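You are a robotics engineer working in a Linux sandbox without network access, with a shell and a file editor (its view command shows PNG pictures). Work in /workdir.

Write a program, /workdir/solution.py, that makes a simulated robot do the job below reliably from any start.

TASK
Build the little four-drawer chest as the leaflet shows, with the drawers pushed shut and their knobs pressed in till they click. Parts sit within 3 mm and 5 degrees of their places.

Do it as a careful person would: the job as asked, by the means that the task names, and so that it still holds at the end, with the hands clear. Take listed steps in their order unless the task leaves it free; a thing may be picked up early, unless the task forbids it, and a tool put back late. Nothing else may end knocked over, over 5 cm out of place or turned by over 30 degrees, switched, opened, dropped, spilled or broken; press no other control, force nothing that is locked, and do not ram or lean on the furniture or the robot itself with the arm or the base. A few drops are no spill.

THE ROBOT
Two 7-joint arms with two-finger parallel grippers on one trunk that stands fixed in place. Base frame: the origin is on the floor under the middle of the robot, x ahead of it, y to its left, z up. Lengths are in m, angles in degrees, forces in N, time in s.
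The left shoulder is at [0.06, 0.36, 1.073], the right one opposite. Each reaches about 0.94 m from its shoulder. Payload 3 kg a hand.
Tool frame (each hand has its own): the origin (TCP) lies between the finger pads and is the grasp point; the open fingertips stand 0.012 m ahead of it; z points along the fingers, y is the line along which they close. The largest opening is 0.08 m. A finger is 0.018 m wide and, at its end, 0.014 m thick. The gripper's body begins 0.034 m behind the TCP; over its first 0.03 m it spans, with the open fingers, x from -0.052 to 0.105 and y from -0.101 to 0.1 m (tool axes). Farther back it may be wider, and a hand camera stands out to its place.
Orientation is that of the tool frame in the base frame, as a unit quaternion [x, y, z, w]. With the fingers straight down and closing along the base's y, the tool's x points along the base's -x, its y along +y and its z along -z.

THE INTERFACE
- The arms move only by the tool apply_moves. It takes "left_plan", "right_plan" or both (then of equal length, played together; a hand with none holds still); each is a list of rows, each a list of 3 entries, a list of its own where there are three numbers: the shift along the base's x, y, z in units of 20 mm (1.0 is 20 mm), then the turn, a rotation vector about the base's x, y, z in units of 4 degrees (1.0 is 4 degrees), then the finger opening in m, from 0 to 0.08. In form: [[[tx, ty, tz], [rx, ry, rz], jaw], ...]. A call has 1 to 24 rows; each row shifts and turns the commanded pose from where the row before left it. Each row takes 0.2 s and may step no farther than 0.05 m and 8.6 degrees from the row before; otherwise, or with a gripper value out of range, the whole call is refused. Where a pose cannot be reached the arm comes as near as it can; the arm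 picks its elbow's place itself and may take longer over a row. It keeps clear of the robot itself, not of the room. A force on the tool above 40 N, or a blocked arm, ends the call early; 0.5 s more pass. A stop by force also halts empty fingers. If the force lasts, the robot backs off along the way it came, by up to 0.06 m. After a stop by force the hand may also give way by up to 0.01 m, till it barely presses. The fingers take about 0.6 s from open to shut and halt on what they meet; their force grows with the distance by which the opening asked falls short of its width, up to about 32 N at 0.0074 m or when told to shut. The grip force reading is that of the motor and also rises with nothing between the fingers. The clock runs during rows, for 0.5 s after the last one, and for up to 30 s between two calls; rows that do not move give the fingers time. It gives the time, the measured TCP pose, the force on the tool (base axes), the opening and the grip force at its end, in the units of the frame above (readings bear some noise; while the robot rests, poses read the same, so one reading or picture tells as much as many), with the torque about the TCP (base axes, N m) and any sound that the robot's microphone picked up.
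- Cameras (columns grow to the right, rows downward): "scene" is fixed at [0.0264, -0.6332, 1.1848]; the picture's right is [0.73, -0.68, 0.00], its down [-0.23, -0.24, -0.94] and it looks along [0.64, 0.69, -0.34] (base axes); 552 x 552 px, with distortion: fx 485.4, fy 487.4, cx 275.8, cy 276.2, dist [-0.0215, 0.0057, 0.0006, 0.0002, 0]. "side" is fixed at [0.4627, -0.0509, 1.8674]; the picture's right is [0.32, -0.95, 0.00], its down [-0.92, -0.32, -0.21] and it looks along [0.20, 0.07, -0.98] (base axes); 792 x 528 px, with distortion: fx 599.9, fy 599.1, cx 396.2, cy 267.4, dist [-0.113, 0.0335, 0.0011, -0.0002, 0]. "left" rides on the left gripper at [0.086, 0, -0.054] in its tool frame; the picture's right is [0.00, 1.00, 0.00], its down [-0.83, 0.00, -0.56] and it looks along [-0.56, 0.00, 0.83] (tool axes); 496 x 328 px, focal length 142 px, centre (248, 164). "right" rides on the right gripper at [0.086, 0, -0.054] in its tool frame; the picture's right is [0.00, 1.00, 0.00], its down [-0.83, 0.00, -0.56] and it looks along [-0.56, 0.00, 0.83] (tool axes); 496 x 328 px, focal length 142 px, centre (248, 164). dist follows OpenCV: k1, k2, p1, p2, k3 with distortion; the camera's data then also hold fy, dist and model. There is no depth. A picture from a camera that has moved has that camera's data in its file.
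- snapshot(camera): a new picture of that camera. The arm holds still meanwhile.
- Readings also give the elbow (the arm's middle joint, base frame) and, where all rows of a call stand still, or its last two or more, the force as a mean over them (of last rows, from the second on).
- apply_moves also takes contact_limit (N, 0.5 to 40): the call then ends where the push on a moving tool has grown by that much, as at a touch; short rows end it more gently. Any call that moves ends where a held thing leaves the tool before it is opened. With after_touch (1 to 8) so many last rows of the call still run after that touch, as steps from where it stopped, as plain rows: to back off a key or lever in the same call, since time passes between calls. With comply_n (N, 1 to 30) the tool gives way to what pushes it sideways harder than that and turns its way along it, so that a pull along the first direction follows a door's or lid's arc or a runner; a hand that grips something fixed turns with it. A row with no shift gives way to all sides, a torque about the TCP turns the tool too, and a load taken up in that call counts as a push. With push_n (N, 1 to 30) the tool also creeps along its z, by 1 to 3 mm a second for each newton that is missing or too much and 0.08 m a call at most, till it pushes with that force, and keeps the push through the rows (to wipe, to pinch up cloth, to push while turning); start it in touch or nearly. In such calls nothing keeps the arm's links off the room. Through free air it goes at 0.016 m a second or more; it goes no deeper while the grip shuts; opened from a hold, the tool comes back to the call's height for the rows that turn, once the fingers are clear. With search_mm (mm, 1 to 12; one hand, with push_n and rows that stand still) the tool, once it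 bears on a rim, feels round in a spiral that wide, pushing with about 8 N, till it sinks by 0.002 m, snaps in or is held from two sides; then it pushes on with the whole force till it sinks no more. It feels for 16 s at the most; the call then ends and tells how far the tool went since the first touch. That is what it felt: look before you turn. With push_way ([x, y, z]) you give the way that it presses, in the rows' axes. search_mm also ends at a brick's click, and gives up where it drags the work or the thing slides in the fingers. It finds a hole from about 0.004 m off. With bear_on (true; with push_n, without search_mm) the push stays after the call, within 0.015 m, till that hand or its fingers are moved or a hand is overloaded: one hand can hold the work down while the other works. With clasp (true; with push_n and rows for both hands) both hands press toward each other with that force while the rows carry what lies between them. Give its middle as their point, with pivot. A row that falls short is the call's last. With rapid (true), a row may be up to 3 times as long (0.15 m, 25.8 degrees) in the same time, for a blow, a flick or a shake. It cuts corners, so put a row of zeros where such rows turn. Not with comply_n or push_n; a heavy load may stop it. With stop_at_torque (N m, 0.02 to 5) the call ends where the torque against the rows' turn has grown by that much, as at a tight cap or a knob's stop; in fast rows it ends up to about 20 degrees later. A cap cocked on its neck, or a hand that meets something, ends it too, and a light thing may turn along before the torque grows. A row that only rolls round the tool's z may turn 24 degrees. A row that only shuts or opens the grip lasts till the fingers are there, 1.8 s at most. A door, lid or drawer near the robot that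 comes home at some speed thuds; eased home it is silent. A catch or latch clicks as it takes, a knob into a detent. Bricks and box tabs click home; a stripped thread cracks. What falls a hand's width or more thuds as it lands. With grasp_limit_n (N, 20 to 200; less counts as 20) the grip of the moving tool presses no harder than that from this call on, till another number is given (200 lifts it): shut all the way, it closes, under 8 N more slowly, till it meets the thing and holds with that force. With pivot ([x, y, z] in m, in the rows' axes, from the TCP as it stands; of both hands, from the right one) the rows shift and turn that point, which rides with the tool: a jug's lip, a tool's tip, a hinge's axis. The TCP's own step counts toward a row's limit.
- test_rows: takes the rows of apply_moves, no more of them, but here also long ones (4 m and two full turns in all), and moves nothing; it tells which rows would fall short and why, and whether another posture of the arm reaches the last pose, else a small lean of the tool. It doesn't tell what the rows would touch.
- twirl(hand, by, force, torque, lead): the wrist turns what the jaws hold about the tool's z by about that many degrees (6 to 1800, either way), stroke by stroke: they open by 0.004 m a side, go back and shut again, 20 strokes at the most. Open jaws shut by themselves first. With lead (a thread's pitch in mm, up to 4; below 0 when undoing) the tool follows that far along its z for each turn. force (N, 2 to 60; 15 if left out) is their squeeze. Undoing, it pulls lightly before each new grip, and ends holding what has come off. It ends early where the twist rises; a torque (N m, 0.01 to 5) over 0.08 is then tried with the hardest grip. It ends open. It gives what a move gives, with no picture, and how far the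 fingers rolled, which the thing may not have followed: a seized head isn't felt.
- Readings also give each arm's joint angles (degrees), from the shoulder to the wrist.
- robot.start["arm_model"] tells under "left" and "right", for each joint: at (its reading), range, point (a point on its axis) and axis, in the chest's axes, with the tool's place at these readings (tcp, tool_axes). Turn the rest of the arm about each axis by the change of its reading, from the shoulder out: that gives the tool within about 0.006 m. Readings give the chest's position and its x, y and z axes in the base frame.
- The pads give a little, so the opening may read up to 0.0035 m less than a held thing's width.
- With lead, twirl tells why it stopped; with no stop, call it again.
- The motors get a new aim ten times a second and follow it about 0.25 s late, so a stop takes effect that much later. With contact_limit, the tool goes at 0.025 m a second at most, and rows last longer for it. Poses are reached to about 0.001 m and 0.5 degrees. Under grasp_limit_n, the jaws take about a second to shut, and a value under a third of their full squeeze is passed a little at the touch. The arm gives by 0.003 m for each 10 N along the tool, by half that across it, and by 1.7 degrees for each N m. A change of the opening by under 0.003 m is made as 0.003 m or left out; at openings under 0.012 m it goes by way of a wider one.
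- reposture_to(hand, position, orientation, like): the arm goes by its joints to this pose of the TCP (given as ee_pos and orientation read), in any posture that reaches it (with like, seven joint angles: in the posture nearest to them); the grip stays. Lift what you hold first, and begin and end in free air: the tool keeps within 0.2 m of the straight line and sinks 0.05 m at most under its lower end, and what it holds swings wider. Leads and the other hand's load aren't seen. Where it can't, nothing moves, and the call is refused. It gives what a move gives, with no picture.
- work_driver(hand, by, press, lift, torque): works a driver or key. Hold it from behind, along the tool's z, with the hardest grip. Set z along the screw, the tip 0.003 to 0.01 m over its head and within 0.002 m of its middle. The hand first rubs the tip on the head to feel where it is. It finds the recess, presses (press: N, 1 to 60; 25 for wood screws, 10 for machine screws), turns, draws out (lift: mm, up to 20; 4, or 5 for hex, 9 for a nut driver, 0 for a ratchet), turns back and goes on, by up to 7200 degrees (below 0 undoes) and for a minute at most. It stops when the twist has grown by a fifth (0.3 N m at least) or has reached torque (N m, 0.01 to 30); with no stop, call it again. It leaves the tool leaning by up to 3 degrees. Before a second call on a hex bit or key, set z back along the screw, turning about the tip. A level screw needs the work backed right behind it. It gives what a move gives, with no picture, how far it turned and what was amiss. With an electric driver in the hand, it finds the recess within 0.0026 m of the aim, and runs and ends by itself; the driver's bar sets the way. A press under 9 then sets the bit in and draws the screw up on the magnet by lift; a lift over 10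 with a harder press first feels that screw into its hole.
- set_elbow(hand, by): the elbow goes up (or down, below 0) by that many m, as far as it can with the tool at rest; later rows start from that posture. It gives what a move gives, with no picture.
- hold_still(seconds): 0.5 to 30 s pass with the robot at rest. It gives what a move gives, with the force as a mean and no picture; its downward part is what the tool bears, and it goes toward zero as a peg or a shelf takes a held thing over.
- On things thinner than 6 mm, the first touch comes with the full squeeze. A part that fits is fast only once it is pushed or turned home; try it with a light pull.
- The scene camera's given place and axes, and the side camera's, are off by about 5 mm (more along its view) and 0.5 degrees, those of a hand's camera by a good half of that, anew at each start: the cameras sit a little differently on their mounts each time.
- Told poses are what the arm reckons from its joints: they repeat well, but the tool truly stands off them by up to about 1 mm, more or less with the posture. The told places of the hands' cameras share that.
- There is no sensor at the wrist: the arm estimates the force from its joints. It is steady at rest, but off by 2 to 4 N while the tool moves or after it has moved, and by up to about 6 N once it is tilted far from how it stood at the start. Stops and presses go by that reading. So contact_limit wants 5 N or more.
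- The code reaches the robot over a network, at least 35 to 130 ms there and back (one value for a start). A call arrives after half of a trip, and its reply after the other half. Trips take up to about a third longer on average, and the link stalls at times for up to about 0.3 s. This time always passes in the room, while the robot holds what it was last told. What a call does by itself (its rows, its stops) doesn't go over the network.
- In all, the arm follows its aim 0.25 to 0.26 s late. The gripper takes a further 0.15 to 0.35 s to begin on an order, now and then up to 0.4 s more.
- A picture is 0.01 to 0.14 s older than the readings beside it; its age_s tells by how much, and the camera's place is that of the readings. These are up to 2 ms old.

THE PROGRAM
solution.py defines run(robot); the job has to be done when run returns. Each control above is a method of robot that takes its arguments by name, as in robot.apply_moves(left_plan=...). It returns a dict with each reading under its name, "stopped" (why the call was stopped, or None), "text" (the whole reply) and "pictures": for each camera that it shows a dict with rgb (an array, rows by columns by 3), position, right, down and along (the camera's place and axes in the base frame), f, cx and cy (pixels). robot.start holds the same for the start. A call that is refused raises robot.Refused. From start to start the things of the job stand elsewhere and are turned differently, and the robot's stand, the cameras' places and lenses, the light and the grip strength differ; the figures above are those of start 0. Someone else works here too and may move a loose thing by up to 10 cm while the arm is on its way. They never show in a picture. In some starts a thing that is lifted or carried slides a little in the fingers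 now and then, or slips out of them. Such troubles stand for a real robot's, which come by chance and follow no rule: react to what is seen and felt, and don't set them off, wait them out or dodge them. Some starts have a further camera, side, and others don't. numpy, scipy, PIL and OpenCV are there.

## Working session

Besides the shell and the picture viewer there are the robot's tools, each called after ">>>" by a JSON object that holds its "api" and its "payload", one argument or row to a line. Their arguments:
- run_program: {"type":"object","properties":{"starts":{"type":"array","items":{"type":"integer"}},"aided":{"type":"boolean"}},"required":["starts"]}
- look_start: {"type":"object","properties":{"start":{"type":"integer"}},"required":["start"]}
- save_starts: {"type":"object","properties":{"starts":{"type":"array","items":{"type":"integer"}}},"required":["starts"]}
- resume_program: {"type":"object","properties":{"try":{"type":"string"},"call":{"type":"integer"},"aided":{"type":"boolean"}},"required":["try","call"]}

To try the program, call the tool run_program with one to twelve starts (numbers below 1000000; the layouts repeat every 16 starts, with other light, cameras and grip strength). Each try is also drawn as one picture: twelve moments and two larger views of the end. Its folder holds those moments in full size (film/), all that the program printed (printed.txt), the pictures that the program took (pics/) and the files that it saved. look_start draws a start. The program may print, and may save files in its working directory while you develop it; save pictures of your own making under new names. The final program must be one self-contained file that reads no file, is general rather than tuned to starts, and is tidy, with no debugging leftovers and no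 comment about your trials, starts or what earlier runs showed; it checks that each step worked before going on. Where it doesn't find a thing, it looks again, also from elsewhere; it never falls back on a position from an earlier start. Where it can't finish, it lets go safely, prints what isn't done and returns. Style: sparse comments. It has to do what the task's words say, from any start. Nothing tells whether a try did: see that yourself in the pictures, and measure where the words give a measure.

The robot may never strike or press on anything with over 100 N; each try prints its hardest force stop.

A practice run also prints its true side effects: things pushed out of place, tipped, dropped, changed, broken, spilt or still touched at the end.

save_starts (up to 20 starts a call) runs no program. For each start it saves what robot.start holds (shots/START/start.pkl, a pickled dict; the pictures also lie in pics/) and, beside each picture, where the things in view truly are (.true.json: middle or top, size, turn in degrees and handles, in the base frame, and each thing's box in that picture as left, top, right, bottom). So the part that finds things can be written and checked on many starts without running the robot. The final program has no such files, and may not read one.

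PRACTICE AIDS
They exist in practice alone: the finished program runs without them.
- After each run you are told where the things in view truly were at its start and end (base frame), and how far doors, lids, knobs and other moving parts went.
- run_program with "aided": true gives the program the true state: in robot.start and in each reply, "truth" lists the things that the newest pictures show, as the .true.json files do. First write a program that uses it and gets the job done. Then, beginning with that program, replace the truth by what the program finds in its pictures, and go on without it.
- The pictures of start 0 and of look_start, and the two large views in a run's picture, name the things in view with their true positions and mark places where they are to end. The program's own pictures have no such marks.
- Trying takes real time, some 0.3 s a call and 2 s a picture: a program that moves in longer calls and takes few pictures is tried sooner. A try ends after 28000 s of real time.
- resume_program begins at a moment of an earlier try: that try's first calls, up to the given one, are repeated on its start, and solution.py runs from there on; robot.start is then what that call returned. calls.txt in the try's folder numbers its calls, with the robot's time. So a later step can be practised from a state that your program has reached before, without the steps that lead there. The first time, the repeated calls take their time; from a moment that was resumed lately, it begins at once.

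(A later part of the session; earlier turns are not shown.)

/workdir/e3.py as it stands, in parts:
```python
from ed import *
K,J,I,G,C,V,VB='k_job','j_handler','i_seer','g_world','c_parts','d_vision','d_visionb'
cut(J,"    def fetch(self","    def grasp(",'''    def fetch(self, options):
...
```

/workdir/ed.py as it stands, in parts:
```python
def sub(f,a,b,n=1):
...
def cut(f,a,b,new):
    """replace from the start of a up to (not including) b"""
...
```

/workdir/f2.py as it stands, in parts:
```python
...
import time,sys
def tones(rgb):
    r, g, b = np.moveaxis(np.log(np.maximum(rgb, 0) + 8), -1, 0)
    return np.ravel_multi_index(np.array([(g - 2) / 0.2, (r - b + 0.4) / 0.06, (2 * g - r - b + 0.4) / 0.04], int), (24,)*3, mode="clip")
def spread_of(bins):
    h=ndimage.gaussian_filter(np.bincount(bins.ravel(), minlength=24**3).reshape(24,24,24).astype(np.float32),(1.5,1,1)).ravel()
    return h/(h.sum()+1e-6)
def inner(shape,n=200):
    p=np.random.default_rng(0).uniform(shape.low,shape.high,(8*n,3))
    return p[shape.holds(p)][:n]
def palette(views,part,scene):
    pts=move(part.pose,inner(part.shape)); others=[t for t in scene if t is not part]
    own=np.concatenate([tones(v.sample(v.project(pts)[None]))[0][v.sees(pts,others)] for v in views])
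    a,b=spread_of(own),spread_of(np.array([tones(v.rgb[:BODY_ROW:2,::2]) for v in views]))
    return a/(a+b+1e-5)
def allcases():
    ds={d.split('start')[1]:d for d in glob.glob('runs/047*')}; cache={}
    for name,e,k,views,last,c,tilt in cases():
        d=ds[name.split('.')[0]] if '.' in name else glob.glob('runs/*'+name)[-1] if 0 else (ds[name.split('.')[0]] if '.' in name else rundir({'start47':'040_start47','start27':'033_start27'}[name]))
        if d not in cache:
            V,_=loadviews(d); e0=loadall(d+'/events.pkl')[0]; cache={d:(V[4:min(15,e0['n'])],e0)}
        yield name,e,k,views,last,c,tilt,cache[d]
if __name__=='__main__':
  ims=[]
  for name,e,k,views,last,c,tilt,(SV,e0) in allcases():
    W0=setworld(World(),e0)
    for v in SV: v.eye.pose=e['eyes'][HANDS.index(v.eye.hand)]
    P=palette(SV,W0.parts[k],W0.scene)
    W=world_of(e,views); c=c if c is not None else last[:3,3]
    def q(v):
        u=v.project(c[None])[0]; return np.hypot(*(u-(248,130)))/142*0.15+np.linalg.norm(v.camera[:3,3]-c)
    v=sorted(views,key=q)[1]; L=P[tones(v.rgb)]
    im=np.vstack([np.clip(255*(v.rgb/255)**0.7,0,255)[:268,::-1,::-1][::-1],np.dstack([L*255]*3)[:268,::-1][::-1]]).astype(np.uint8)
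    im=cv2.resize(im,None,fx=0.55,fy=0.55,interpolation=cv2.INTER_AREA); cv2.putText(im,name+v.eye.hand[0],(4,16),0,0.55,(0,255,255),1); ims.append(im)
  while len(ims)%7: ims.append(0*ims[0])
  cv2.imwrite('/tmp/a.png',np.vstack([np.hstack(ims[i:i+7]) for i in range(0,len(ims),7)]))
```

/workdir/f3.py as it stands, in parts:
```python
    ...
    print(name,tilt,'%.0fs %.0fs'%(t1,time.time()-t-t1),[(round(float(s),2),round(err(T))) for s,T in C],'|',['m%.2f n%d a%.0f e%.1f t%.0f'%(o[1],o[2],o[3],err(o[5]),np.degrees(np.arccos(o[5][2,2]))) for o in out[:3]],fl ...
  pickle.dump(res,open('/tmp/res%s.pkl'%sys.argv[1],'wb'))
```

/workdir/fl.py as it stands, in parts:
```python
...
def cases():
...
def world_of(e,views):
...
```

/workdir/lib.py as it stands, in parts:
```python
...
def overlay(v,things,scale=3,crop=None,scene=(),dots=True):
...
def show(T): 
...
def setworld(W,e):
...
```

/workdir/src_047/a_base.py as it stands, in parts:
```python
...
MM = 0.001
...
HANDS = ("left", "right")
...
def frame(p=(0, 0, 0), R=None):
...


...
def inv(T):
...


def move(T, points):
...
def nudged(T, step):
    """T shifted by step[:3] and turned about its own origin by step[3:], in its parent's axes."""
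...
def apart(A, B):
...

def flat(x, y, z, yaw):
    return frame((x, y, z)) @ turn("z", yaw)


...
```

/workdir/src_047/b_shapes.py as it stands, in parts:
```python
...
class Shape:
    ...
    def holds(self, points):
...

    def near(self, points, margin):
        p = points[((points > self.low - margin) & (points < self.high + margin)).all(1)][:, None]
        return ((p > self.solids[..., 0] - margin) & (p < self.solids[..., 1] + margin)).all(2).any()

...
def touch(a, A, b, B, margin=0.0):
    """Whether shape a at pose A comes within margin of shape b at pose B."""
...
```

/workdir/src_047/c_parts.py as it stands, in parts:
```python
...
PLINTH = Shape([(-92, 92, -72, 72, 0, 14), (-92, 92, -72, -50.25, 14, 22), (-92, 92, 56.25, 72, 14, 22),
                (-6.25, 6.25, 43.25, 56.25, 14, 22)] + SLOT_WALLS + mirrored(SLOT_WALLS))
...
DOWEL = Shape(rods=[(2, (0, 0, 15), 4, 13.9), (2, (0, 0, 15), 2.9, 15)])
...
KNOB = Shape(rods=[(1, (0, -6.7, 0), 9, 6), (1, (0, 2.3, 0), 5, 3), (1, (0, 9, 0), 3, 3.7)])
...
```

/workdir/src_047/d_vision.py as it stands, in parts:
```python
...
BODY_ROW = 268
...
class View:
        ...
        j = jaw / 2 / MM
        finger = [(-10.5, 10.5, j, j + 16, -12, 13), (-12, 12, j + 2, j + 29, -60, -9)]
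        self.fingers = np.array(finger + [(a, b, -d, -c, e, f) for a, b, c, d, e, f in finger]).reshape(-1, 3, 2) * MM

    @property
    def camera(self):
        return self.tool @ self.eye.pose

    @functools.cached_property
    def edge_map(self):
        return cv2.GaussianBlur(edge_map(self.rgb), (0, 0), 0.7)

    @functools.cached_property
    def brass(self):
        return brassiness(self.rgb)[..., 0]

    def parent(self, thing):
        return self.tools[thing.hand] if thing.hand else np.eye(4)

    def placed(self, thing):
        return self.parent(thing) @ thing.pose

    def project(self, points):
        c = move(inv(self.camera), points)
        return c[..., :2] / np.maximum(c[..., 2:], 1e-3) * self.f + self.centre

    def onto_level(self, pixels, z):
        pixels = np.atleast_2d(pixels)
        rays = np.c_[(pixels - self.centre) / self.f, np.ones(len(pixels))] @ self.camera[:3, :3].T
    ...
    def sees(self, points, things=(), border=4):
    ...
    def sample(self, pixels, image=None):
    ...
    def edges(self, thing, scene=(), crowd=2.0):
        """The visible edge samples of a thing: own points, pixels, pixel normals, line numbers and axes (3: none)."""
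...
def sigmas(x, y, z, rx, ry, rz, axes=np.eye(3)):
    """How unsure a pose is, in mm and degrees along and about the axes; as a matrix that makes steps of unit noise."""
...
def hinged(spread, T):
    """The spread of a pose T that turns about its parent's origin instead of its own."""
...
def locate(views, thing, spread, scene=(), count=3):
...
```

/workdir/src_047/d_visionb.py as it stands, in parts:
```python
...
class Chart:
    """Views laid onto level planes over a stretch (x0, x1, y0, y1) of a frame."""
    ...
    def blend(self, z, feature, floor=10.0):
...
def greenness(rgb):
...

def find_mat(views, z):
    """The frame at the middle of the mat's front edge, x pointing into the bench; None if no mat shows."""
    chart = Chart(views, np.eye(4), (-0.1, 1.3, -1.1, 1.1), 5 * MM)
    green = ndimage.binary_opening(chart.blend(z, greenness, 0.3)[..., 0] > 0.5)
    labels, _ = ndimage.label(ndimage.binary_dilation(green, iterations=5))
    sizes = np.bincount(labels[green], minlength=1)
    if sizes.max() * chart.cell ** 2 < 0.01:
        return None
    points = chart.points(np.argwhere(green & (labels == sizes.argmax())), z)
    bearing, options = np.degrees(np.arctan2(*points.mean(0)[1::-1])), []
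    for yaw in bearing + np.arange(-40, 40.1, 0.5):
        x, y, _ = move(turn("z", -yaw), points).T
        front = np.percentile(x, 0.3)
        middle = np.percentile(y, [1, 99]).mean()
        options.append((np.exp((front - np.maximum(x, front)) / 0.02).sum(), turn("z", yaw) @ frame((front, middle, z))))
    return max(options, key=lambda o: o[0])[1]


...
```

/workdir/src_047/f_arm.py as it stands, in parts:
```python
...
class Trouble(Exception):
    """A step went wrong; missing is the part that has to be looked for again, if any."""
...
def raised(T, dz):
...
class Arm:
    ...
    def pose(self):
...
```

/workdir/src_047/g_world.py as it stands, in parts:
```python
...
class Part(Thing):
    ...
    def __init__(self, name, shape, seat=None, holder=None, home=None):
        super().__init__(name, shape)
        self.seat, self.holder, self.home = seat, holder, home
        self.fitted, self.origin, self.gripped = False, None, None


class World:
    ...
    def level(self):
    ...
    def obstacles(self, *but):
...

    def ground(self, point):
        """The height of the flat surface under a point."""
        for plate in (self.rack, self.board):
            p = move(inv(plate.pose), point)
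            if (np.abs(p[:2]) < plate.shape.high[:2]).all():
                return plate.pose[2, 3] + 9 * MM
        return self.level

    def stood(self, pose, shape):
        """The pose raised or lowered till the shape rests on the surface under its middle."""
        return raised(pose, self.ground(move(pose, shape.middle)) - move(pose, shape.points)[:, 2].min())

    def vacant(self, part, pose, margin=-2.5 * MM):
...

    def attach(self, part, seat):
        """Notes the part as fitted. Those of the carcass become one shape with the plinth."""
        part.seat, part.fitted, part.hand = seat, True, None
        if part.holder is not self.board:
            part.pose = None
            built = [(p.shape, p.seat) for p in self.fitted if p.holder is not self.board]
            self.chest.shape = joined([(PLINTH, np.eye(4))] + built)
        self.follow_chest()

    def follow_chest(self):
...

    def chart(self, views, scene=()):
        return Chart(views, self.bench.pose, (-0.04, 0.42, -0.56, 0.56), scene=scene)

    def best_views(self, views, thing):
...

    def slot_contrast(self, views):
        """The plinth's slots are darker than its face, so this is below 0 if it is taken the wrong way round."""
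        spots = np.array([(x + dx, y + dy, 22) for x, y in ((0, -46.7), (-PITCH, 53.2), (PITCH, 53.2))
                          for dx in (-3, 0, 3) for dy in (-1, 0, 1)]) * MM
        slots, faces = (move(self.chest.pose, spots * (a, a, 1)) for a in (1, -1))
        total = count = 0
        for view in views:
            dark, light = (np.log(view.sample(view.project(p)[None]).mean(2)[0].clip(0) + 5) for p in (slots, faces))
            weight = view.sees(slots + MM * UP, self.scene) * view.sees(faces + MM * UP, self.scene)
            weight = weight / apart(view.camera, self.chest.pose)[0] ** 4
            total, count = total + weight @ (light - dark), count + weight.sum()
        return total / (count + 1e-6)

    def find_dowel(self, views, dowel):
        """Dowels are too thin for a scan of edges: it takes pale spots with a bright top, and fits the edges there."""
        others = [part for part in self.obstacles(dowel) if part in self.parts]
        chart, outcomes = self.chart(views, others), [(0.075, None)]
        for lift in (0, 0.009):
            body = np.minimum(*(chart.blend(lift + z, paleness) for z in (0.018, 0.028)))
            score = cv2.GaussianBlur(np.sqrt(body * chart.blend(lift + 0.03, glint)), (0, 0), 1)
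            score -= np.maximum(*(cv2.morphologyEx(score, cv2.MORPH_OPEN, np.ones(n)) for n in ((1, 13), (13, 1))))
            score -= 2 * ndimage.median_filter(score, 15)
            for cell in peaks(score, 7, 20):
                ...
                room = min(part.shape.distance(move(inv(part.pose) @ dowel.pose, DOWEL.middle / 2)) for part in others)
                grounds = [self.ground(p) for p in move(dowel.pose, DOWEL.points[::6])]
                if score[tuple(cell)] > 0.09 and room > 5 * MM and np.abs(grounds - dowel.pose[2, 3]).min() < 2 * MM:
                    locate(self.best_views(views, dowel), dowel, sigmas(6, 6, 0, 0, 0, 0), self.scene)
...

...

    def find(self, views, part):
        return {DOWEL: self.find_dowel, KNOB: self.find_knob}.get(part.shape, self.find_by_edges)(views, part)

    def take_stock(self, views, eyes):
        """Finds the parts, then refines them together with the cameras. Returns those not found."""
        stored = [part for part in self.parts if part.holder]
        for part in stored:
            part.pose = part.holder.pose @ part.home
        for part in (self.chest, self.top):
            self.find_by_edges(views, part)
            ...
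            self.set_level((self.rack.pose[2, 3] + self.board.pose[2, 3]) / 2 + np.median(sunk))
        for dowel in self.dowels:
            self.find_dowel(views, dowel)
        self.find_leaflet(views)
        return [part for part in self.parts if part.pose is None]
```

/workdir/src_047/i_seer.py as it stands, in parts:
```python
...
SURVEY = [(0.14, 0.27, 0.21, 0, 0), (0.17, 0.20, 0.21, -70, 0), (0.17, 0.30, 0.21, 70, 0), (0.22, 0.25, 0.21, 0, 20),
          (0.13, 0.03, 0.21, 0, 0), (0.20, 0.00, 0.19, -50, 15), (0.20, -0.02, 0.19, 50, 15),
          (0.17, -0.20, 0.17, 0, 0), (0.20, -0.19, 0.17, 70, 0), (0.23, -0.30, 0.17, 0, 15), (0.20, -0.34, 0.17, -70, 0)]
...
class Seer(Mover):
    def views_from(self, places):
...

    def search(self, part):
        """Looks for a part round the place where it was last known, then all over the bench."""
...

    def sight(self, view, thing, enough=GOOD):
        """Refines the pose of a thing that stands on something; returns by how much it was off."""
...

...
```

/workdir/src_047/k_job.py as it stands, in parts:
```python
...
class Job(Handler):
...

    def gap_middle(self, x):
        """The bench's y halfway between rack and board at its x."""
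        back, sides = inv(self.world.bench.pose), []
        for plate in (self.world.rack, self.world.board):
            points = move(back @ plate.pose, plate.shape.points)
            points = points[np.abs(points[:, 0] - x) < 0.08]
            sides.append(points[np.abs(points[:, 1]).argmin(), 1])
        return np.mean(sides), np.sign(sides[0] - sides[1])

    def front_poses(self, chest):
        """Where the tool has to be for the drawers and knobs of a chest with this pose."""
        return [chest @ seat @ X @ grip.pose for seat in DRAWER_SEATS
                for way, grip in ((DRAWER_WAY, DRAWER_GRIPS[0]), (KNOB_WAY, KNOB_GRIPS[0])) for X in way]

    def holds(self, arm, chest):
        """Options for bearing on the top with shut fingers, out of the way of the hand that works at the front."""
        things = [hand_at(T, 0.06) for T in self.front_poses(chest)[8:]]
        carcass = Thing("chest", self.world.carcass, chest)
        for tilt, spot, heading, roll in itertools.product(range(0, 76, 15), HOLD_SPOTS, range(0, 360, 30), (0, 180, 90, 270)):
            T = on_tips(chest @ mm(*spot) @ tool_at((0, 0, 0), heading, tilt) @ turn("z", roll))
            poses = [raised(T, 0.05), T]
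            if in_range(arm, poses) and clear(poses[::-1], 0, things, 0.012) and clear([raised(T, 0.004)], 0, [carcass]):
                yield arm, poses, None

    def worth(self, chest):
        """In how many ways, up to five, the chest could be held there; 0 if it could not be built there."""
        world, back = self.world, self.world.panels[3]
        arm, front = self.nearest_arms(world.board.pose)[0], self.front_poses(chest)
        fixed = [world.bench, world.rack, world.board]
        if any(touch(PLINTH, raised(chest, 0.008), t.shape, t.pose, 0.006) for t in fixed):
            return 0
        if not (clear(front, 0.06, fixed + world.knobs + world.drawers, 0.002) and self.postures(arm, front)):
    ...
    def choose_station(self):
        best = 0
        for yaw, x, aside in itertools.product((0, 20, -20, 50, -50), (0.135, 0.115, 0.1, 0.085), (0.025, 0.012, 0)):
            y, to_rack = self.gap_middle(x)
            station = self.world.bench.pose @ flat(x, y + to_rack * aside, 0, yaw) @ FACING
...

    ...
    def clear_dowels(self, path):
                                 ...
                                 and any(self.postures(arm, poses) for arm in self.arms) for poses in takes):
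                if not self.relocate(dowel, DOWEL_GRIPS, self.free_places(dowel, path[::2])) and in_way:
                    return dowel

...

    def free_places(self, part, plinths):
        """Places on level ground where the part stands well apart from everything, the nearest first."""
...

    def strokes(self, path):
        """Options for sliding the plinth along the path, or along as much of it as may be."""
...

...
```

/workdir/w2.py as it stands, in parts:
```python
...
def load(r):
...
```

```bash
cd /workdir; cat mock.py | cut -c1-200; cat msweep.py | cut -c1-200; cat ed.py build.py
```

```text
"""kinematic mock: perfect perception, own IK. python3 mock.py starts..."""
from lib import *
import sys,time
from tab2 import truth
class Refused(Exception): pass
class Fake:
    Refused=Refused
    def __init__(s,n):
        s.start=pickle.load(open(f'shots/{n}/start.pkl','rb')); st=s.start
        chest=frame(st['chest position'],np.array(st['chest axes']).T)
        s.ch={h:Chain(st['arm_model'][h],chest) for h in HANDS}; s.q={h:np.radians(st[h+'_joint angles']) for h in HANDS}
        s.T={h:frame(st[h+'_ee_pos'],Rotation.from_quat(st[h+'_orientation']).as_matrix()) for h in HANDS}; s.w={h:0.08 for h in HANDS}; s.t=0; s.log=[]; s.rep=0
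    def follow(s,h,plan,fine):
        T,q=s.T[h],s.q[h][None]; ok=True
        for r in plan:
            B=nudged(T,np.r_[np.array(r[0])*0.02,np.radians(r[1])*4])
            if fine: assert np.linalg.norm(r[0])<=2.5001 and np.linalg.norm(r[1])<=2.1501,r
            for X in sampled([T,B],0.05,12)[1:]:
                q,re_,_=s.ch[h].solve(X,q,5)
                if not re_[0] or s.ch[h].margin(q)[0]<8: q,re_,_=s.ch[h].solve(X,q,40)
                ok&=bool(re_[0])
            T=B
        return T,q[0],ok
    def reply(s,text=''):
        d={'stopped':None,'text':text,'time_s':s.t}
        for h in HANDS: d.update({h+'_ee_pos':s.T[h][:3,3],h+'_orientation':Rotation.from_matrix(s.T[h][:3,:3]).as_quat(),h+'_joint angles':np.degrees(s.q[h]),h+'_gripper_width':s.w[h]})
        return d
    def apply_moves(s,**k):
        h='left' if 'left_plan' in k else 'right'; plan=k[h+'_plan']; assert 0<len(plan)<=24
        if 'contact_limit' in k and s.stop: plan=[[list(np.array(r[0])*s.stop),r[1],r[2]] for r in plan]
        s.T[h],s.q[h],ok=s.follow(h,plan,True); s.t+=0.2*len(plan)+0.6
        if not ok: print('   !short',h,show(s.T[h]),np.degrees(s.q[h]).round())
        s.w[h]=max(plan[-1][2],s.width.get(h,0))
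        return s.reply('heard: snap' if k.get('push_n',0)>=12 else '')
    width={}; stop=None
    def test_rows(s,**k):
        h='left' if 'left_plan' in k else 'right'; assert len(k[h+'_plan'])<=24
        return {'text':'' if s.follow(h,k[h+'_plan'],False)[2] else 'fall short'}
    def set_elbow(s,hand,by):
        q=s.q[hand].copy(); q[2]*=0.3; q2,ok,_=s.ch[hand].solve(s.T[hand],q[None],30)
        if ok[0]: s.q[hand]=q2[0]
        return s.reply()
    def reposture_to(s,hand,position,orientation,like):
        T=frame(position,Rotation.from_quat(orientation).as_matrix()); q,ok,_=s.ch[hand].solve(T,np.radians([like]),40)
        if not ok[0]: raise Refused()
        s.T[hand],s.q[hand]=T,q[0]; s.t+=4; s.rep+=1
        return s.reply()
def layout(n):
    th=truth_things(truth(n%16)+truth(n%16+16) if n%16<6 else truth(n%16)); W={}
    for t in th:
        if not any(apart(t.pose,o.pose)[0]<0.004 for o in W.get(t.shape,[])): W.setdefault(t.shape,[]).append(t)
    return W
EDGE={3,7,8,9,11,13,15}
class MockJob(Job):
    def find_bench(s):
        w=s.world; L=layout(s.n); Rb=turn('z',-45 if s.n%16==1 else 0)
        w.rack.pose=L[BACK][0].pose@inv(w.panels[3].home)
        ds=L[DRAWER]; M=ds[0].pose; M=min(ds,key=lambda t:(inv(M)@t.pose)[0,3]).pose; w.board.pose=M@inv(w.drawers[0].home)
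        y=move(inv(Rb),(w.rack.pose[:3,3]+w.board.pose[:3,3])/2)[1]
        w.bench.pose=Rb@frame((0.595 if s.n%16 in EDGE else 0.545,y,0.74))
        w.leaflet.shape=Shape(np.array([((0.35 if s.n%16 in EDGE else 0.385)+0.3*z,0.6,-0.4,0.4,z,z+0.03) for z in np.arange(0,0.3,0.03)])/MM,step=12)
    def survey(s):
        s.views_from(SURVEY); w=s.world; L=layout(s.n); w.leaflet.pose=w.bench.pose
        for p in w.parts:
            if p.holder: p.pose=p.holder.pose@p.home
        w.chest.pose=L[PLINTH][0].pose; w.top.pose=L[TOP][0].pose
        ds=[frame(t.pose[:3,3]) for t in L[DOWEL]]
        if len(ds)<2: ds.append(w.rack.pose@mm(112,0,9))
        for d,T in zip(w.dowels,ds): d.pose=T
    def sight(s,*a,**k): return 0
    def search(s,p): pass
    def sight_held(s,*a): pass
    def choose_station(s):
        t=time.time(); super().choose_station(); X=inv(s.world.bench.pose)@s.station@inv(FACING); s.note('station(%.0f %.0f %.0f) %.1fs'%(X[0,3]*1e3,X[1,3]*1e3,yaw_of(X),time.time()-t))
    def note(s,x): print(x,end=' ',flush=True)
    def grasp(s,arm,part,grip):
        s.note('%s:%s%s'%(arm.hand[0].upper(),part.name[:4],'*'*s.robot.rep)); s.robot.rep=0
        g=arm.grip
        def gg(j):
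            s.robot.width={arm.hand:grip.width} if j==0 else {}; arm.grip=g; return g(j)
        arm.grip=gg; super().grasp(arm,part,grip)
    def release(s,arm,away): s.robot.width={}; super().release(arm,away)
    def tamp(s,*a): pass
    def triangulate(s,arm,v,d):
        r=super().triangulate(arm,v,d); s.note('t%.0f%s'%(np.degrees(np.arccos(min(1,-arm.pose[2,2]))),'' if r else 'NOTRI'))
    def strokes(s,path):
        s.note('stroke(%d)'%len(path)); return super().strokes(path)
    def set_down(s,*a): s.note("down"); super().set_down(*a)
    def steady_chest(s):
        if not s.steadying:
            super().steady_chest(); X=inv(s.world.chest.pose)@s.steadying.pose; s.note('hold(%.0f %.0f t%.0f)'%(X[0,3]*1e3,X[1,3]*1e3,np.degrees(np.arccos(min(1,-X[2,2])))))
Arm.look=lambda s:None
fit=locate=lambda *a,**k:None
import lib; lib.fit=lib.locate=fit; lib.misfit=lambda *a:0; World.slot_contrast=lambda *a:1
if __name__=='__main__':
  for n in map(int,sys.argv[1:]):
    t=time.time(); print('==',n,end=' '); f=Fake(n); j=MockJob(f); j.n=n
    try: j.build(); j.withdraw()
    except Trouble as e: print('TROUBLE',e,end=' ')
    print('| sim %.0f real %.0f'%(f.t,time.time()-t))
"""mock with one part moved: msweep.py kind seed0 seed1"""
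from mock import *
import io,contextlib
kind=sys.argv[1]
class Done(Exception): pass
class J(MockJob):
    def shove(s,p,rng):
        w=s.world; T0=p.pose
        for _ in range(500):
            a=rng.uniform(0,2*np.pi); d=rng.uniform(0.04,0.1)
            T=w.stood(nudged(T0,np.r_[d*np.cos(a),d*np.sin(a),0,0,0,rng.uniform(-0.3,0.3)]),p.shape)
            pts=move(T,p.shape.points); low=pts[pts[:,2]<pts[:,2].min()+0.002]
            if len({w.ground(x) for x in low})>1 or abs(T[2,3]-T0[2,3])>0.003: continue
            if w.vacant(p,raised(T,0.002),0.001) and not touch(p.shape,T,w.leaflet.shape,w.leaflet.pose,0.003) and move(inv(w.bench.pose),pts)[:,0].min()>0:
                p.pose=T; s.info='%s %s'%(p.name,show(inv(w.bench.pose)@T)); return
        raise Done()
    def attempt(s,step,*a):
        w=s.world; n=step.__name__
        if not s.info:
            if kind=='plinth' and n=='bring_plinth': s.shove(w.chest,s.rng)
            if kind=='top' and n=='fit_top': s.shove(w.top,s.rng)
            if kind=='dowel' and n=='fit_dowel': s.shove(w.dowels[s.rng.integers(2)],s.rng)
            if kind=='drawer' and n=='fit_drawer': s.shove(w.drawers[s.rng.integers(4)],s.rng)
            if kind=='knob' and n=='fit_knob': s.shove(w.knobs[s.rng.integers(4)],s.rng)
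        elif n=={'plinth':'fit_panel','top':'fit_drawer','dowel':'fit_top','drawer':'fit_knob','knob':''}[kind]: raise Done()
        super().attempt(step,*a)
for seed in range(int(sys.argv[2]),int(sys.argv[3])):
    f=Fake(seed%16); j=J(f); j.n=seed%16; j.rng=np.random.default_rng(seed); j.info=''; out=io.StringIO(); res='ok'
    with contextlib.redirect_stdout(out):
        try: j.build()
        except Done: pass
        except Trouble as e: res='FAIL %s'%e
    o=out.getvalue()
    if res!='ok' or 'trouble' in o or '-v' in sys.argv: print(seed,res,j.info,'|',sorted(set(re.findall('trouble: (.*)',o))),o[-200:].replace('\n',' ') if '-v' in sys.argv else '',flush=True)
print(kind,'done')
def sub(f,a,b,n=1):
    p='/workdir/src/'+f+'.py' if '.' not in f else f; s=open(p).read()
    assert s.count(a)>=1,('missing',f,a[:60]); assert n!=1 or s.count(a)==1,('multi',f,a[:60])
    open(p,'w').write(s.replace(a,b))
def cut(f,a,b,new):
    """replace from the start of a up to (not including) b"""
    p='/workdir/src/'+f+'.py' if '.' not in f else f; s=open(p).read()
    assert s.count(a)==1,('start',f,a,s.count(a)); i=s.index(a); j=s.index(b,i+1) if b else len(s)
    open(p,'w').write(s[:i]+new+s[j:])
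import glob,sys
if len(sys.argv)>1:
    s=''.join(open(f).read() for f in sorted(glob.glob('/workdir/src/[a-z]_*.py')))+open('/workdir/devlib.py').read()+'\n'+open(sys.argv[1]).read()
else:
    s=''.join(open(f).read() for f in sorted(glob.glob('/workdir/src/[a-z]_*.py')))
compile(s,'solution.py','exec')
open('/workdir/solution.py','w').write(s)
```

```bash
cd /workdir; python3 - <<'EOF'
from ed import *
sub('b_shapes','''    def near(self, points, margin):''','''    @functools.cached_property
    def core(self):
        """Some points scattered through the shape's boxes."""
        points = np.random.default_rng(0).uniform(self.low, self.high, (2000, 3))
        return points[self.holds(points)][:150]

    def alike(self, T):
        """The poses in which the shape takes up about the same room as at T."""
        size = self.high - self.low
        return [T @ frame(self.middle, R) @ frame(-self.middle) for R in Rotation.create_group("O").as_matrix()
                if np.abs(np.abs(R @ size) - size).max() < 0.015]

    def near(self, points, margin):''')
sub('d_visionb','''def find_mat(views, z):''','''def tones(rgb):
    """Colours as bins of brightness, warmth and greenness."""
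    r, g, b = np.moveaxis(np.log(np.maximum(rgb, 0) + 8), -1, 0)
    bins = [(g - 2) / 0.2, (r - b + 0.4) / 0.06, (2 * g - r - b + 0.4) / 0.04]
    return np.ravel_multi_index(np.array(bins, int), (24, 24, 24), mode="clip")


def palette(views, thing, others):
    """For each tone, how surely it belongs to the thing."""
    def shares(colours):
        counts = np.bincount(tones(np.vstack(colours)), minlength=24 ** 3).reshape(24, 24, 24).astype(np.float32)
        return ndimage.gaussian_filter(counts, (1.5, 1, 1)).ravel() / (counts.sum() + 1)

    points = move(thing.pose, thing.shape.core)
    own = shares([view.sample(view.project(points)[None])[0][view.sees(points, others)] for view in views])
    return own / (own + shares([view.rgb[:BODY_ROW:3, ::3].reshape(-1, 3) for view in views]) + 1e-5)


def tinted(view, colours, others, level):
    """The view with a picture of where it shows these colours; it counts less where others stand above the level."""
    rows, columns, _ = view.rgb.shape
    pixels = np.mgrid[0.5:rows:2, 0.5:columns:2][::-1].reshape(2, -1).T
    free = view.sees(view.onto_level(pixels, level), others).reshape(-1, (columns + 1) // 2).astype(np.float32)
    view = copy.copy(view)
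    view.rgb = np.minimum(colours[tones(view.rgb)], 0.4 + cv2.erode(cv2.resize(free, (columns, rows)), np.ones((5, 5))))
    return view


def tumbles(chart, shape, last):
    """Poses, the best first, at which the shape fills the room where the chart's views show something."""
    rng, T = np.random.default_rng(0), inv(chart.origin) @ last @ frame(shape.middle)
    volume = np.dstack([chart.blend(z, np.atleast_3d) for z in np.arange(0.5, 42) * chart.cell])
    corner, rim = np.r_[chart.corner, chart.cell / 2], rng.choice(len(shape.points), 60)
    inner, outer = (shape.points[rim] + d * shape.outward[rim] for d in (-0.002, 0.005))
    probes, weights = np.vstack([shape.core[:40], inner, outer]) - shape.middle, np.repeat([6, -7], [100, 60])

    def merit(x):
        placed = probes @ (Rotation.from_rotvec(x[:, 3:]).as_matrix() @ T[:3, :3]).transpose(0, 2, 1) + x[:, None, :3]
        return weights @ ndimage.map_coordinates(volume, ((placed - corner) / chart.cell).T, order=1)

    spots = np.argwhere(volume >= 0) * chart.cell + corner
    odds = (volume[volume >= 0] + 0.01) ** 4 * np.exp(-np.linalg.norm(spots[:, :2] - T[:2, 3], axis=1) / 0.06)
    falls = np.c_[rng.laplace(0, 0.4, 40000), rng.uniform(-2, 2, 40000), rng.normal(0, 0.35, 40000)]
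    x = np.c_[rng.choice(spots, len(falls), p=odds / odds.sum()), Rotation.from_euler("xyz", falls).as_rotvec() @ T[:3, :3].T]
    x = x[np.argsort(-merit(x))[:300]]
    score = merit(x)
    for size in np.geomspace(0.01, 0.001, 250):
        trial = x + rng.normal(0, size, x.shape) * (1, 1, 1, 15, 15, 15)
        better = merit(trial)
        x[better > score], score = trial[better > score], np.maximum(score, better)
    while score.max() > 0:
        best = x[score.argmax()]
        score[np.linalg.norm(x[:, :3] - best[:3], axis=1) < 0.008] = 0
        yield chart.origin @ nudged(frame(R=T[:3, :3]), best) @ frame(-shape.middle)


def find_mat(views, z):''')
sub('g_world','''        self.fitted, self.origin, self.gripped = False, None, None
''','''        self.fitted, self.origin, self.gripped, self.colours = False, None, None, None
''')
sub('g_world','''    def chart(self, views, scene=()):
        return Chart(views, self.bench.pose, (-0.04, 0.42, -0.56, 0.56), scene=scene)
''','''    def chart(self, views, scene=(), cell=2 * MM):
        return Chart(views, self.bench.pose, (-0.04, 0.42, -0.56, 0.56), cell, scene)
''')
sub('g_world','''    def slot_contrast(self, views):''','''    def find_fallen(self, views, part, last):
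        """A dropped part may lie in any way: it is sought by its colour, then fitted by its edges."""
        others, shape = self.obstacles(part, self.leaflet), part.shape
        chart = self.chart([tinted(view, part.colours, others, self.level + 0.024) for view in views], others, 4 * MM)
        free = (T for T in tumbles(chart, shape, last)
                if all(t.shape.holds(move(inv(t.pose) @ T, shape.core)).mean() < 0.2 for t in others))
        poses, outcomes = list(itertools.islice(free, 6)), [(0.5, 0.0, None)]
        for size, kept in ((6, 3), (8, 2), (4, 1), (2, 1)):
            fits = []
            for part.pose in [X for T in poses for X in shape.alike(T) if apart(last, X)[1] < 135]:
                spread = hinged(sigmas(*[size] * 6), frame(-part.pose[:3, :3] @ shape.middle))
                locate(self.best_views(views, part), part, spread, self.scene, 2)
                fits.append((part.match - apart(last, part.pose)[1] / 900, part.match, part.pose))
            outcomes += fits
            poses = [T for *_, T in sorted(fits, key=lambda o: -o[0])[:kept]]
        _, part.match, part.pose = max(outcomes, key=lambda o: o[0])
        return part.pose is not None

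    def slot_contrast(self, views):''')
sub('g_world','''    def find(self, views, part):
        return {DOWEL: self.find_dowel, KNOB: self.find_knob}.get(part.shape, self.find_by_edges)(views, part)
''','''    def find(self, views, part):
        last = part.pose
        {DOWEL: self.find_dowel, KNOB: self.find_knob}.get(part.shape, self.find_by_edges)(views, part)
        standing = part.match, part.pose
        if part.origin is not None and part.colours is not None and part.match < 0.75:
            if not self.find_fallen(views, part, last) or part.match < standing[0] + 0.08:
                part.match, part.pose = standing
        return part.pose is not None
''')
sub('g_world','''        for dowel in self.dowels:
            self.find_dowel(views, dowel)
''','''        for part in self.panels + self.drawers + [self.top] * (self.top.pose is not None):
            part.colours = palette(views, part, self.obstacles(part))
        for dowel in self.dowels:
            self.find_dowel(views, dowel)
''')
EOF
cat > f4.py <<'EOF'
from fl import *
import sys,time
from f2 import allcases
res={}; known={}; prev=None
for i,(name,e,k,views,last,c,tilt,(SV,e0)) in enumerate(allcases()):
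    run=name.split('.')[0]
    if (run in('0','14','9','start47'))!=int(sys.argv[1]): continue
    if run!=prev: known={}
    prev=run
    W0=setworld(World(),e0)
    for v in SV: v.eye.pose=e['eyes'][HANDS.index(v.eye.hand)]
    P=palette(SV,W0.parts[k],W0.obstacles(W0.parts[k]))
    W=world_of(e,views); part=W.parts[k]; part.pose=last; part.colours=P; part.origin=part.holder.pose@part.home; t=time.time()
    for j,T in known.items(): W.parts[j].pose=T
    out=''
    for n in (3,len(views)):
        part.pose=last; ok=W.find(views[:n],part); T=part.pose
        out+=' | none m%.2f'%part.match if not ok else ' | m%.2f a%.0f e%.1f t%.0f'%(part.match,apart(last,T)[1],np.linalg.norm(move(T,part.shape.middle)-c)*1e3 if c is not None else 0,np.degrees(np.arccos(T[2,2])))
    known[k]=T; res[name]=T
    print(name,tilt,'%.0fs'%(time.time()-t),out,flush=True)
pickle.dump(res,open('/tmp/res%s.pkl'%sys.argv[1],'wb'))
EOF
export OMP_NUM_THREADS=1; time (python3 f4.py 0 > /tmp/o0 2>&1 & python3 f4.py 1 > /tmp/o1 2>&1; wait); cat /tmp/o0 /tmp/o1
```

```text
12.3 37 25s  | none m0.22 | m0.63 a37 e3.0 t37
2.2 17 26s  | m0.91 a17 e0.6 t17 | m0.90 a17 e0.5 t17
2.3 90 32s  | m0.87 a24 e158.3 t24 | m0.97 a90 e0.9 t90
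2.4 90 23s  | m0.64 a96 e11.3 t90 | m0.80 a93 e0.2 t90
7.1 56 33s  | m0.83 a56 e0.2 t56 | m0.80 a56 e0.3 t56
7.2 0 27s  | m0.84 a1 e0.6 t0 | m0.82 a1 e0.5 t0
7.3 73 42s  | m0.77 a73 e2.9 t74 | m0.88 a73 e1.4 t73
7.4 99 23s  | none m0.16 | m0.98 a125 e0.7 t99
start27 None 39s  | m0.99 a95 e0.0 t89 | m0.95 a96 e0.0 t89
0.1 90 44s  | m0.94 a89 e1.0 t89 | m0.94 a89 e1.2 t89
/workdir/f4.py:18: RuntimeWarning: invalid value encountered in arccos
  out+=' | none m%.2f'%part.match if not ok else ' | m%.2f a%.0f e%.1f t%.0f'%(part.match,apart(last,T)[1],np.linalg.norm(move(T,part.shape.middle)-c)*1e3 if c is not None else 0,np.degrees(np.arccos(T[2,2])))
0.2 0 3s  | m0.88 a0 e1.0 tnan | m0.87 a0 e1.0 t0
0.3 0 27s  | m0.90 a1 e0.9 t0 | m0.90 a1 e0.9 t0
0.4 85 17s  | none m0.37 | m0.89 a90 e1.4 t85
14.2 0 27s  | m0.96 a0 e1.5 t0 | m0.86 a0 e1.4 t0
14.3 74 37s  | m0.90 a74 e1.4 t73 | m0.96 a74 e2.1 t74
14.4 0 10s  | m0.77 a10 e2.5 t0 | m0.82 a10 e1.5 t1
9.3 0 26s  | m0.85 a1 e1.1 t1 | m0.93 a1 e1.3 t0
9.4 36 16s  | m0.79 a48 e3.0 t36 | m0.93 a48 e1.2 t36
start47 None 44s  | m0.90 a100 e0.0 t100 | m0.78 a80 e0.0 t81
real	4m33.042s
user	8m30.356s
sys	0m10.647s
```

```bash
cd /workdir; cat > f5.py <<'EOF'
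from fl import *
res=pickle.load(open('/tmp/res1.pkl','rb'))
name,e,k,views,last,c,tilt=[x for x in cases() if x[0]=='start47'][0]
W=world_of(e,views); part=W.parts[k]; T=res[name]; ims=[]
for X in part.shape.alike(T):
    part.pose=X; vs=W.best_views(views,part); locate(vs,part,sigmas(3,3,3,2,2,2),W.scene); print(round(apart(last,part.pose)[1]),show(inv(last)@part.pose),round(part.match,2),part.count)
    if part.match>0.75: ims+=[cv2.resize(overlay(v,[part],5,'auto',W.scene),(440,400)) for v in vs[:3]]
while len(ims)%3: ims.append(0*ims[0])
cv2.imwrite('/tmp/a.png',np.vstack([np.hstack(ims[i:i+3]) for i in range(0,len(ims),3)]))
EOF
python3 f5.py
```

```text
180 [-80.46  21.29  -2.08] r[-178.19  -80.53   -2.18] 0.55 1047
100 [-80.82  20.63  -1.2 ] r[175.41  79.78 175.62] 0.79 803
179 [ 22.1   20.23 -18.2 ] r[ -0.64  81.15 178.71] 0.78 788
80 [ 22.12  20.6  -19.54] r[  1.95 -80.4   -2.53] 0.77 1170
116 [-28.92  72.6   -9.56] r[102.15 -81.82 -12.93] 0.44 1056
116 [-28.24 -32.99  -9.47] r[-106.86  -80.36   17.12] 0.45 1165
125 [-31.03 -32.43  -9.83] r[ 107.71   81.87 -163.23] 0.58 649
127 [-30.31  71.85  -7.42] r[-98.36  79.03 171.63] 0.58 793
```

View /tmp/a.png

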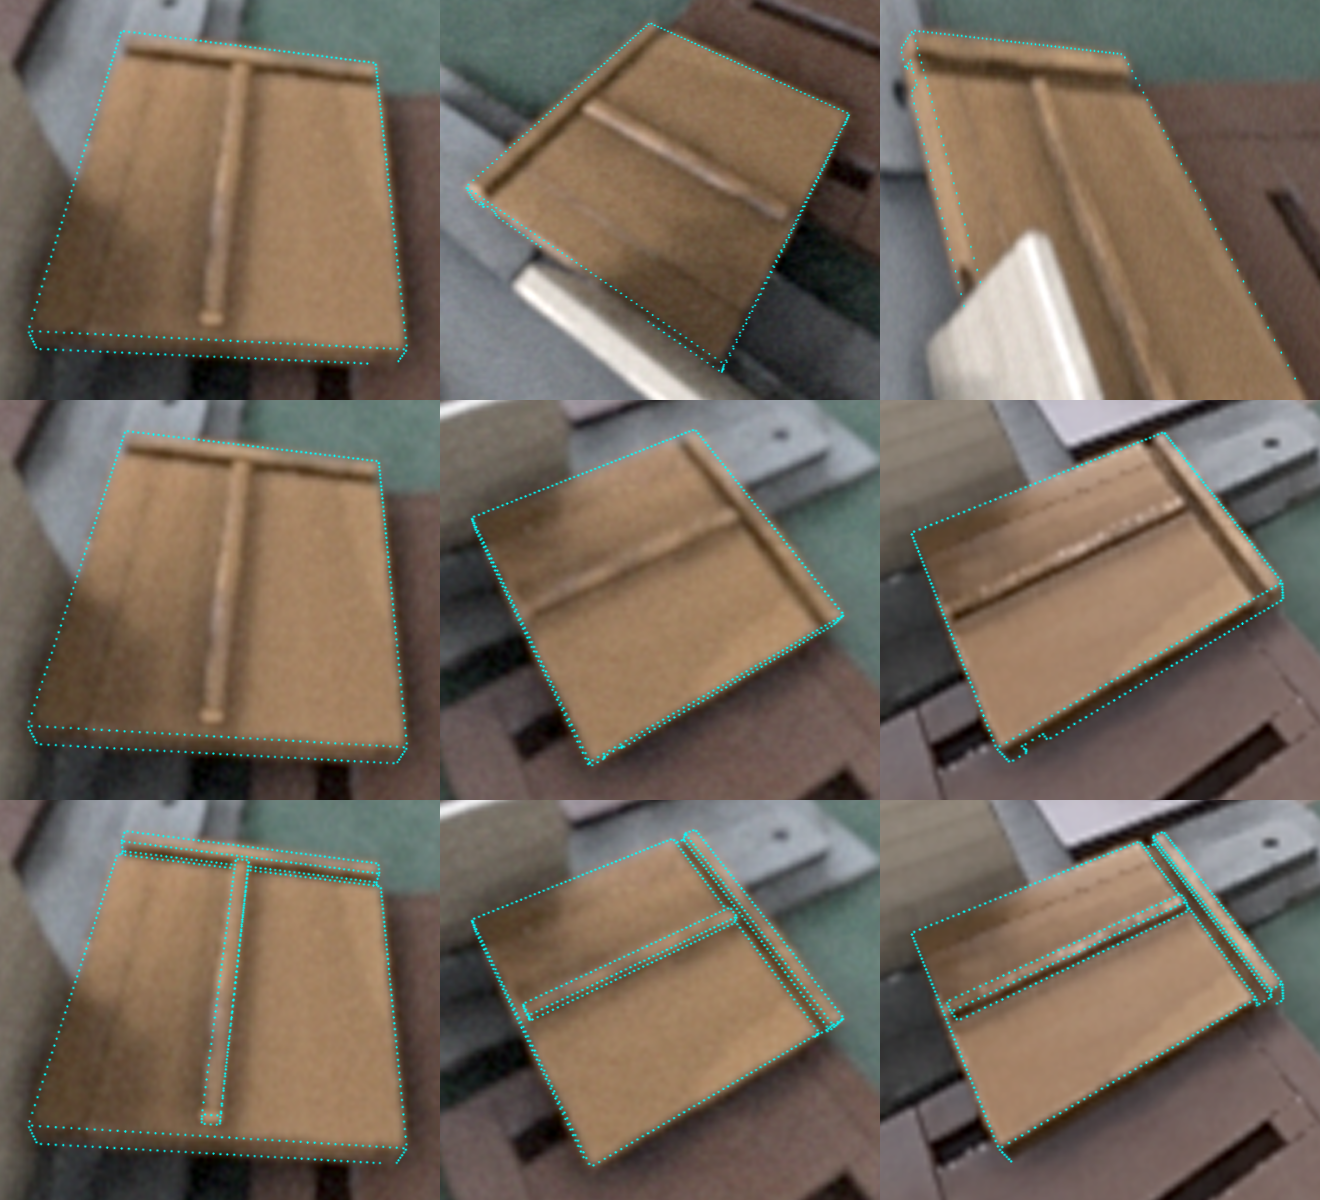

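```bash
cd /workdir; python3 - <<'EOF'
from ed import *
cut('g_world','''        poses, outcomes = list(itertools.islice(free, 6))''','''    def slot_contrast''','''        poses, outcomes = list(itertools.islice(free, 6)), [(0.0, 0.0, None)]
        for size, kept in ((6, 3), (8, 2), (4, 1), (2, 1)):
            fits = []
            for part.pose in [X for T in poses for X in shape.alike(T) if apart(last, X)[1] < 135]:
                spread = hinged(sigmas(*[size] * 6), frame(-part.pose[:3, :3] @ shape.middle))
                match = locate(self.best_views(views, part), part, spread, self.scene, 2)
                fits.append((match * part.count ** 0.2 * (1 - apart(last, part.pose)[1] / 800), match, part.pose))
            outcomes += fits
            poses = [T for *_, T in sorted(fits, key=lambda o: -o[0])[:kept]]
        _, part.match, part.pose = max(outcomes, key=lambda o: o[0])
        return part.match > 0.55

''')
cut('i_seer','''    def search(self, part):''','''    def sight(self''','''    def views_round(self, part, headings):
        x, y, _ = move(inv(self.world.bench.pose) @ part.pose, part.shape.middle)
        return self.views_from([(np.clip(x, 0.05, 0.22), y, 0.16, heading, 10) for heading in headings])

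    def search(self, part):
        """Looks for a part round the place where it was last known, then all over the bench."""
        last = part.pose
        views = [] if last is None else self.views_round(part, (-60, 0, 60))
        for places in ([], SURVEY, np.add(SURVEY, (-0.03, 0.06, -0.04, 20, 0)))[not views:]:
            views += self.views_from(places)
            found = self.world.find(views, part)
            if found and not upright(part.pose):
                views += self.views_round(part, (80, 25, -25, -80))
                part.pose = last
                found = self.world.find(views, part)
            if found:
                return self.world.follow_chest()
            part.pose = last
        raise Trouble(f"the {part.name} was not found")

''')
sub('a_base','''def flat(x, y, z, yaw):''','''def upright(T):
    return T[2, 2] > 0.997


def flat(x, y, z, yaw):''')
# free places and righting
cut('k_job','''    def free_places(self, part, plinths):''','''    def strokes(self''','')
sub('k_job','self.free_places(dowel, path[::2])','self.free_places(dowel, [dowel.pose], path[::2])')
cut('k_job','''    def gap_middle(self, x):''','''    def front_poses''','')
sub('k_job','self.gap_middle(','self.world.gap_middle(',0)
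sub('k_job','move(world.bench.pose, (x, self.world.gap_middle(x)[0] + dy, 0))','move(world.bench.pose, (x, world.gap_middle(x)[0] + dy, 0))')
sub('k_job','self.free_places(','world.free_places(')
sub('g_world','''    def attach(self, part, seat):''','''    def gap_middle(self, x):
        """The bench's y halfway between rack and board at its x, and the side that the rack is on."""
        back, sides = inv(self.bench.pose), []
        for plate in (self.rack, self.board):
            points = move(back @ plate.pose, plate.shape.points)
            points = points[np.abs(points[:, 0] - x) < 0.08]
            sides.append(points[np.abs(points[:, 1]).argmin(), 1])
        return np.mean(sides), np.sign(sides[0] - sides[1])

    def free_places(self, part, rests, plinths=()):
        """Places on level ground where the part, turned like one of the rests, stands well apart. The nearest first."""
        points = np.vstack([move(t.pose, t.shape.points) for t in self.obstacles(part, self.bench, self.leaflet)])
        points = np.vstack([points[points[:, 2] > self.level + 0.012]] + [move(T, PLINTH.points) for T in plinths])
        tree, shape, places = cKDTree(points[:, :2]), part.shape, []
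        spots = np.mgrid[0.035:0.2 + 0.1 * (not plinths):0.012, -0.4:0.4:0.012, 0:1].reshape(3, -1).T
        spots = move(self.bench.pose, spots[np.abs(spots[:, 1] - self.gap_middle(0.14)[0]) > 0.145 * bool(plinths)])
        spots = spots[tree.query(spots[:, :2])[0] > 0.034]
        for p, rest in itertools.product(spots[np.argsort(np.linalg.norm(spots - part.pose[:3, 3], axis=1))], rests):
            T = self.stood(frame(p, rest[:3, :3]) @ frame(-shape.middle), shape)
            plan = move(T, shape.points[::9])
            margin = np.vstack([plan + (a, b, 0) for a in (-0.008, 0.008) for b in (-0.008, 0.008)])
            if (all(np.any(np.greater(apart(T, other), (shape.radius / 2 + 0.017, 1))) for other in places)
                    and tree.query(plan[:, :2])[0].min() > 0.028 and np.ptp(self.ground(margin)) == 0
                    and move(inv(self.bench.pose), plan)[:, 0].min() > 0 and self.vacant(part, raised(T, 0.002), 0)
                    and not any(touch(PLINTH, P, shape, T) for P in plinths)):
                places.append(T)
                yield T
                if len(places) == 8 * len(rests):
                    return

    def attach(self, part, seat):''')
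cut('g_world','''    def ground(self, point):''','''    def stood(self''','''    def ground(self, points):
        """The height of the flat surface under the points."""
        over = [(np.abs(move(inv(t.pose), points)) < t.shape.high)[..., :2].all(-1) for t in (self.rack, self.board)]
        return self.level + 9 * MM * np.any(over, 0)

''')
sub('g_world','''                grounds = [self.ground(p) for p in move(dowel.pose, DOWEL.points[::6])]
''','''                grounds = self.ground(move(dowel.pose, DOWEL.points[::6]))
''')
EOF
grep -n "ground(" src/*.py | cut -c1-170; grep -n "rack.pose\|board.pose" src/*.py | cut -c1-150
```

```text
src/g_world.py:54:    def ground(self, points):
src/g_world.py:61:        return raised(pose, self.ground(move(pose, shape.middle)) - move(pose, shape.points)[:, 2].min())
src/g_world.py:91:                    and tree.query(plan[:, :2])[0].min() > 0.028 and np.ptp(self.ground(margin)) == 0
src/g_world.py:164:                 if abs(self.ground(T[:3, 3]) - T[2, 3]) < 2 * MM and self.vacant(part, T, -5 * MM)]
src/g_world.py:215:                grounds = self.ground(move(dowel.pose, DOWEL.points[::6]))
src/g_world.py:241:                if abs(self.ground(pose[:3, 3]) - self.level - lift) < 2 * MM and self.vacant(knob, pose):
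src/g_world.py:141:            self.rack.pose, self.board.pose = (loaded.pose for loaded in found)
src/g_world.py:142:            self.set_level((self.rack.pose[2, 3] + self.board.pose[2, 3]) / 2)
src/g_world.py:266:            self.set_level((self.rack.pose[2, 3] + self.board.pose[2, 3]) / 2 + np.median(sunk))
src/k_job.py:51:        arm, front = self.nearest_arms(world.board.pose)[0], self.front_poses(chest)
src/k_job.py:199:        option = self.choose(self.holds(self.nearest_arms(self.world.board.pose)[1], chest.pose))
```

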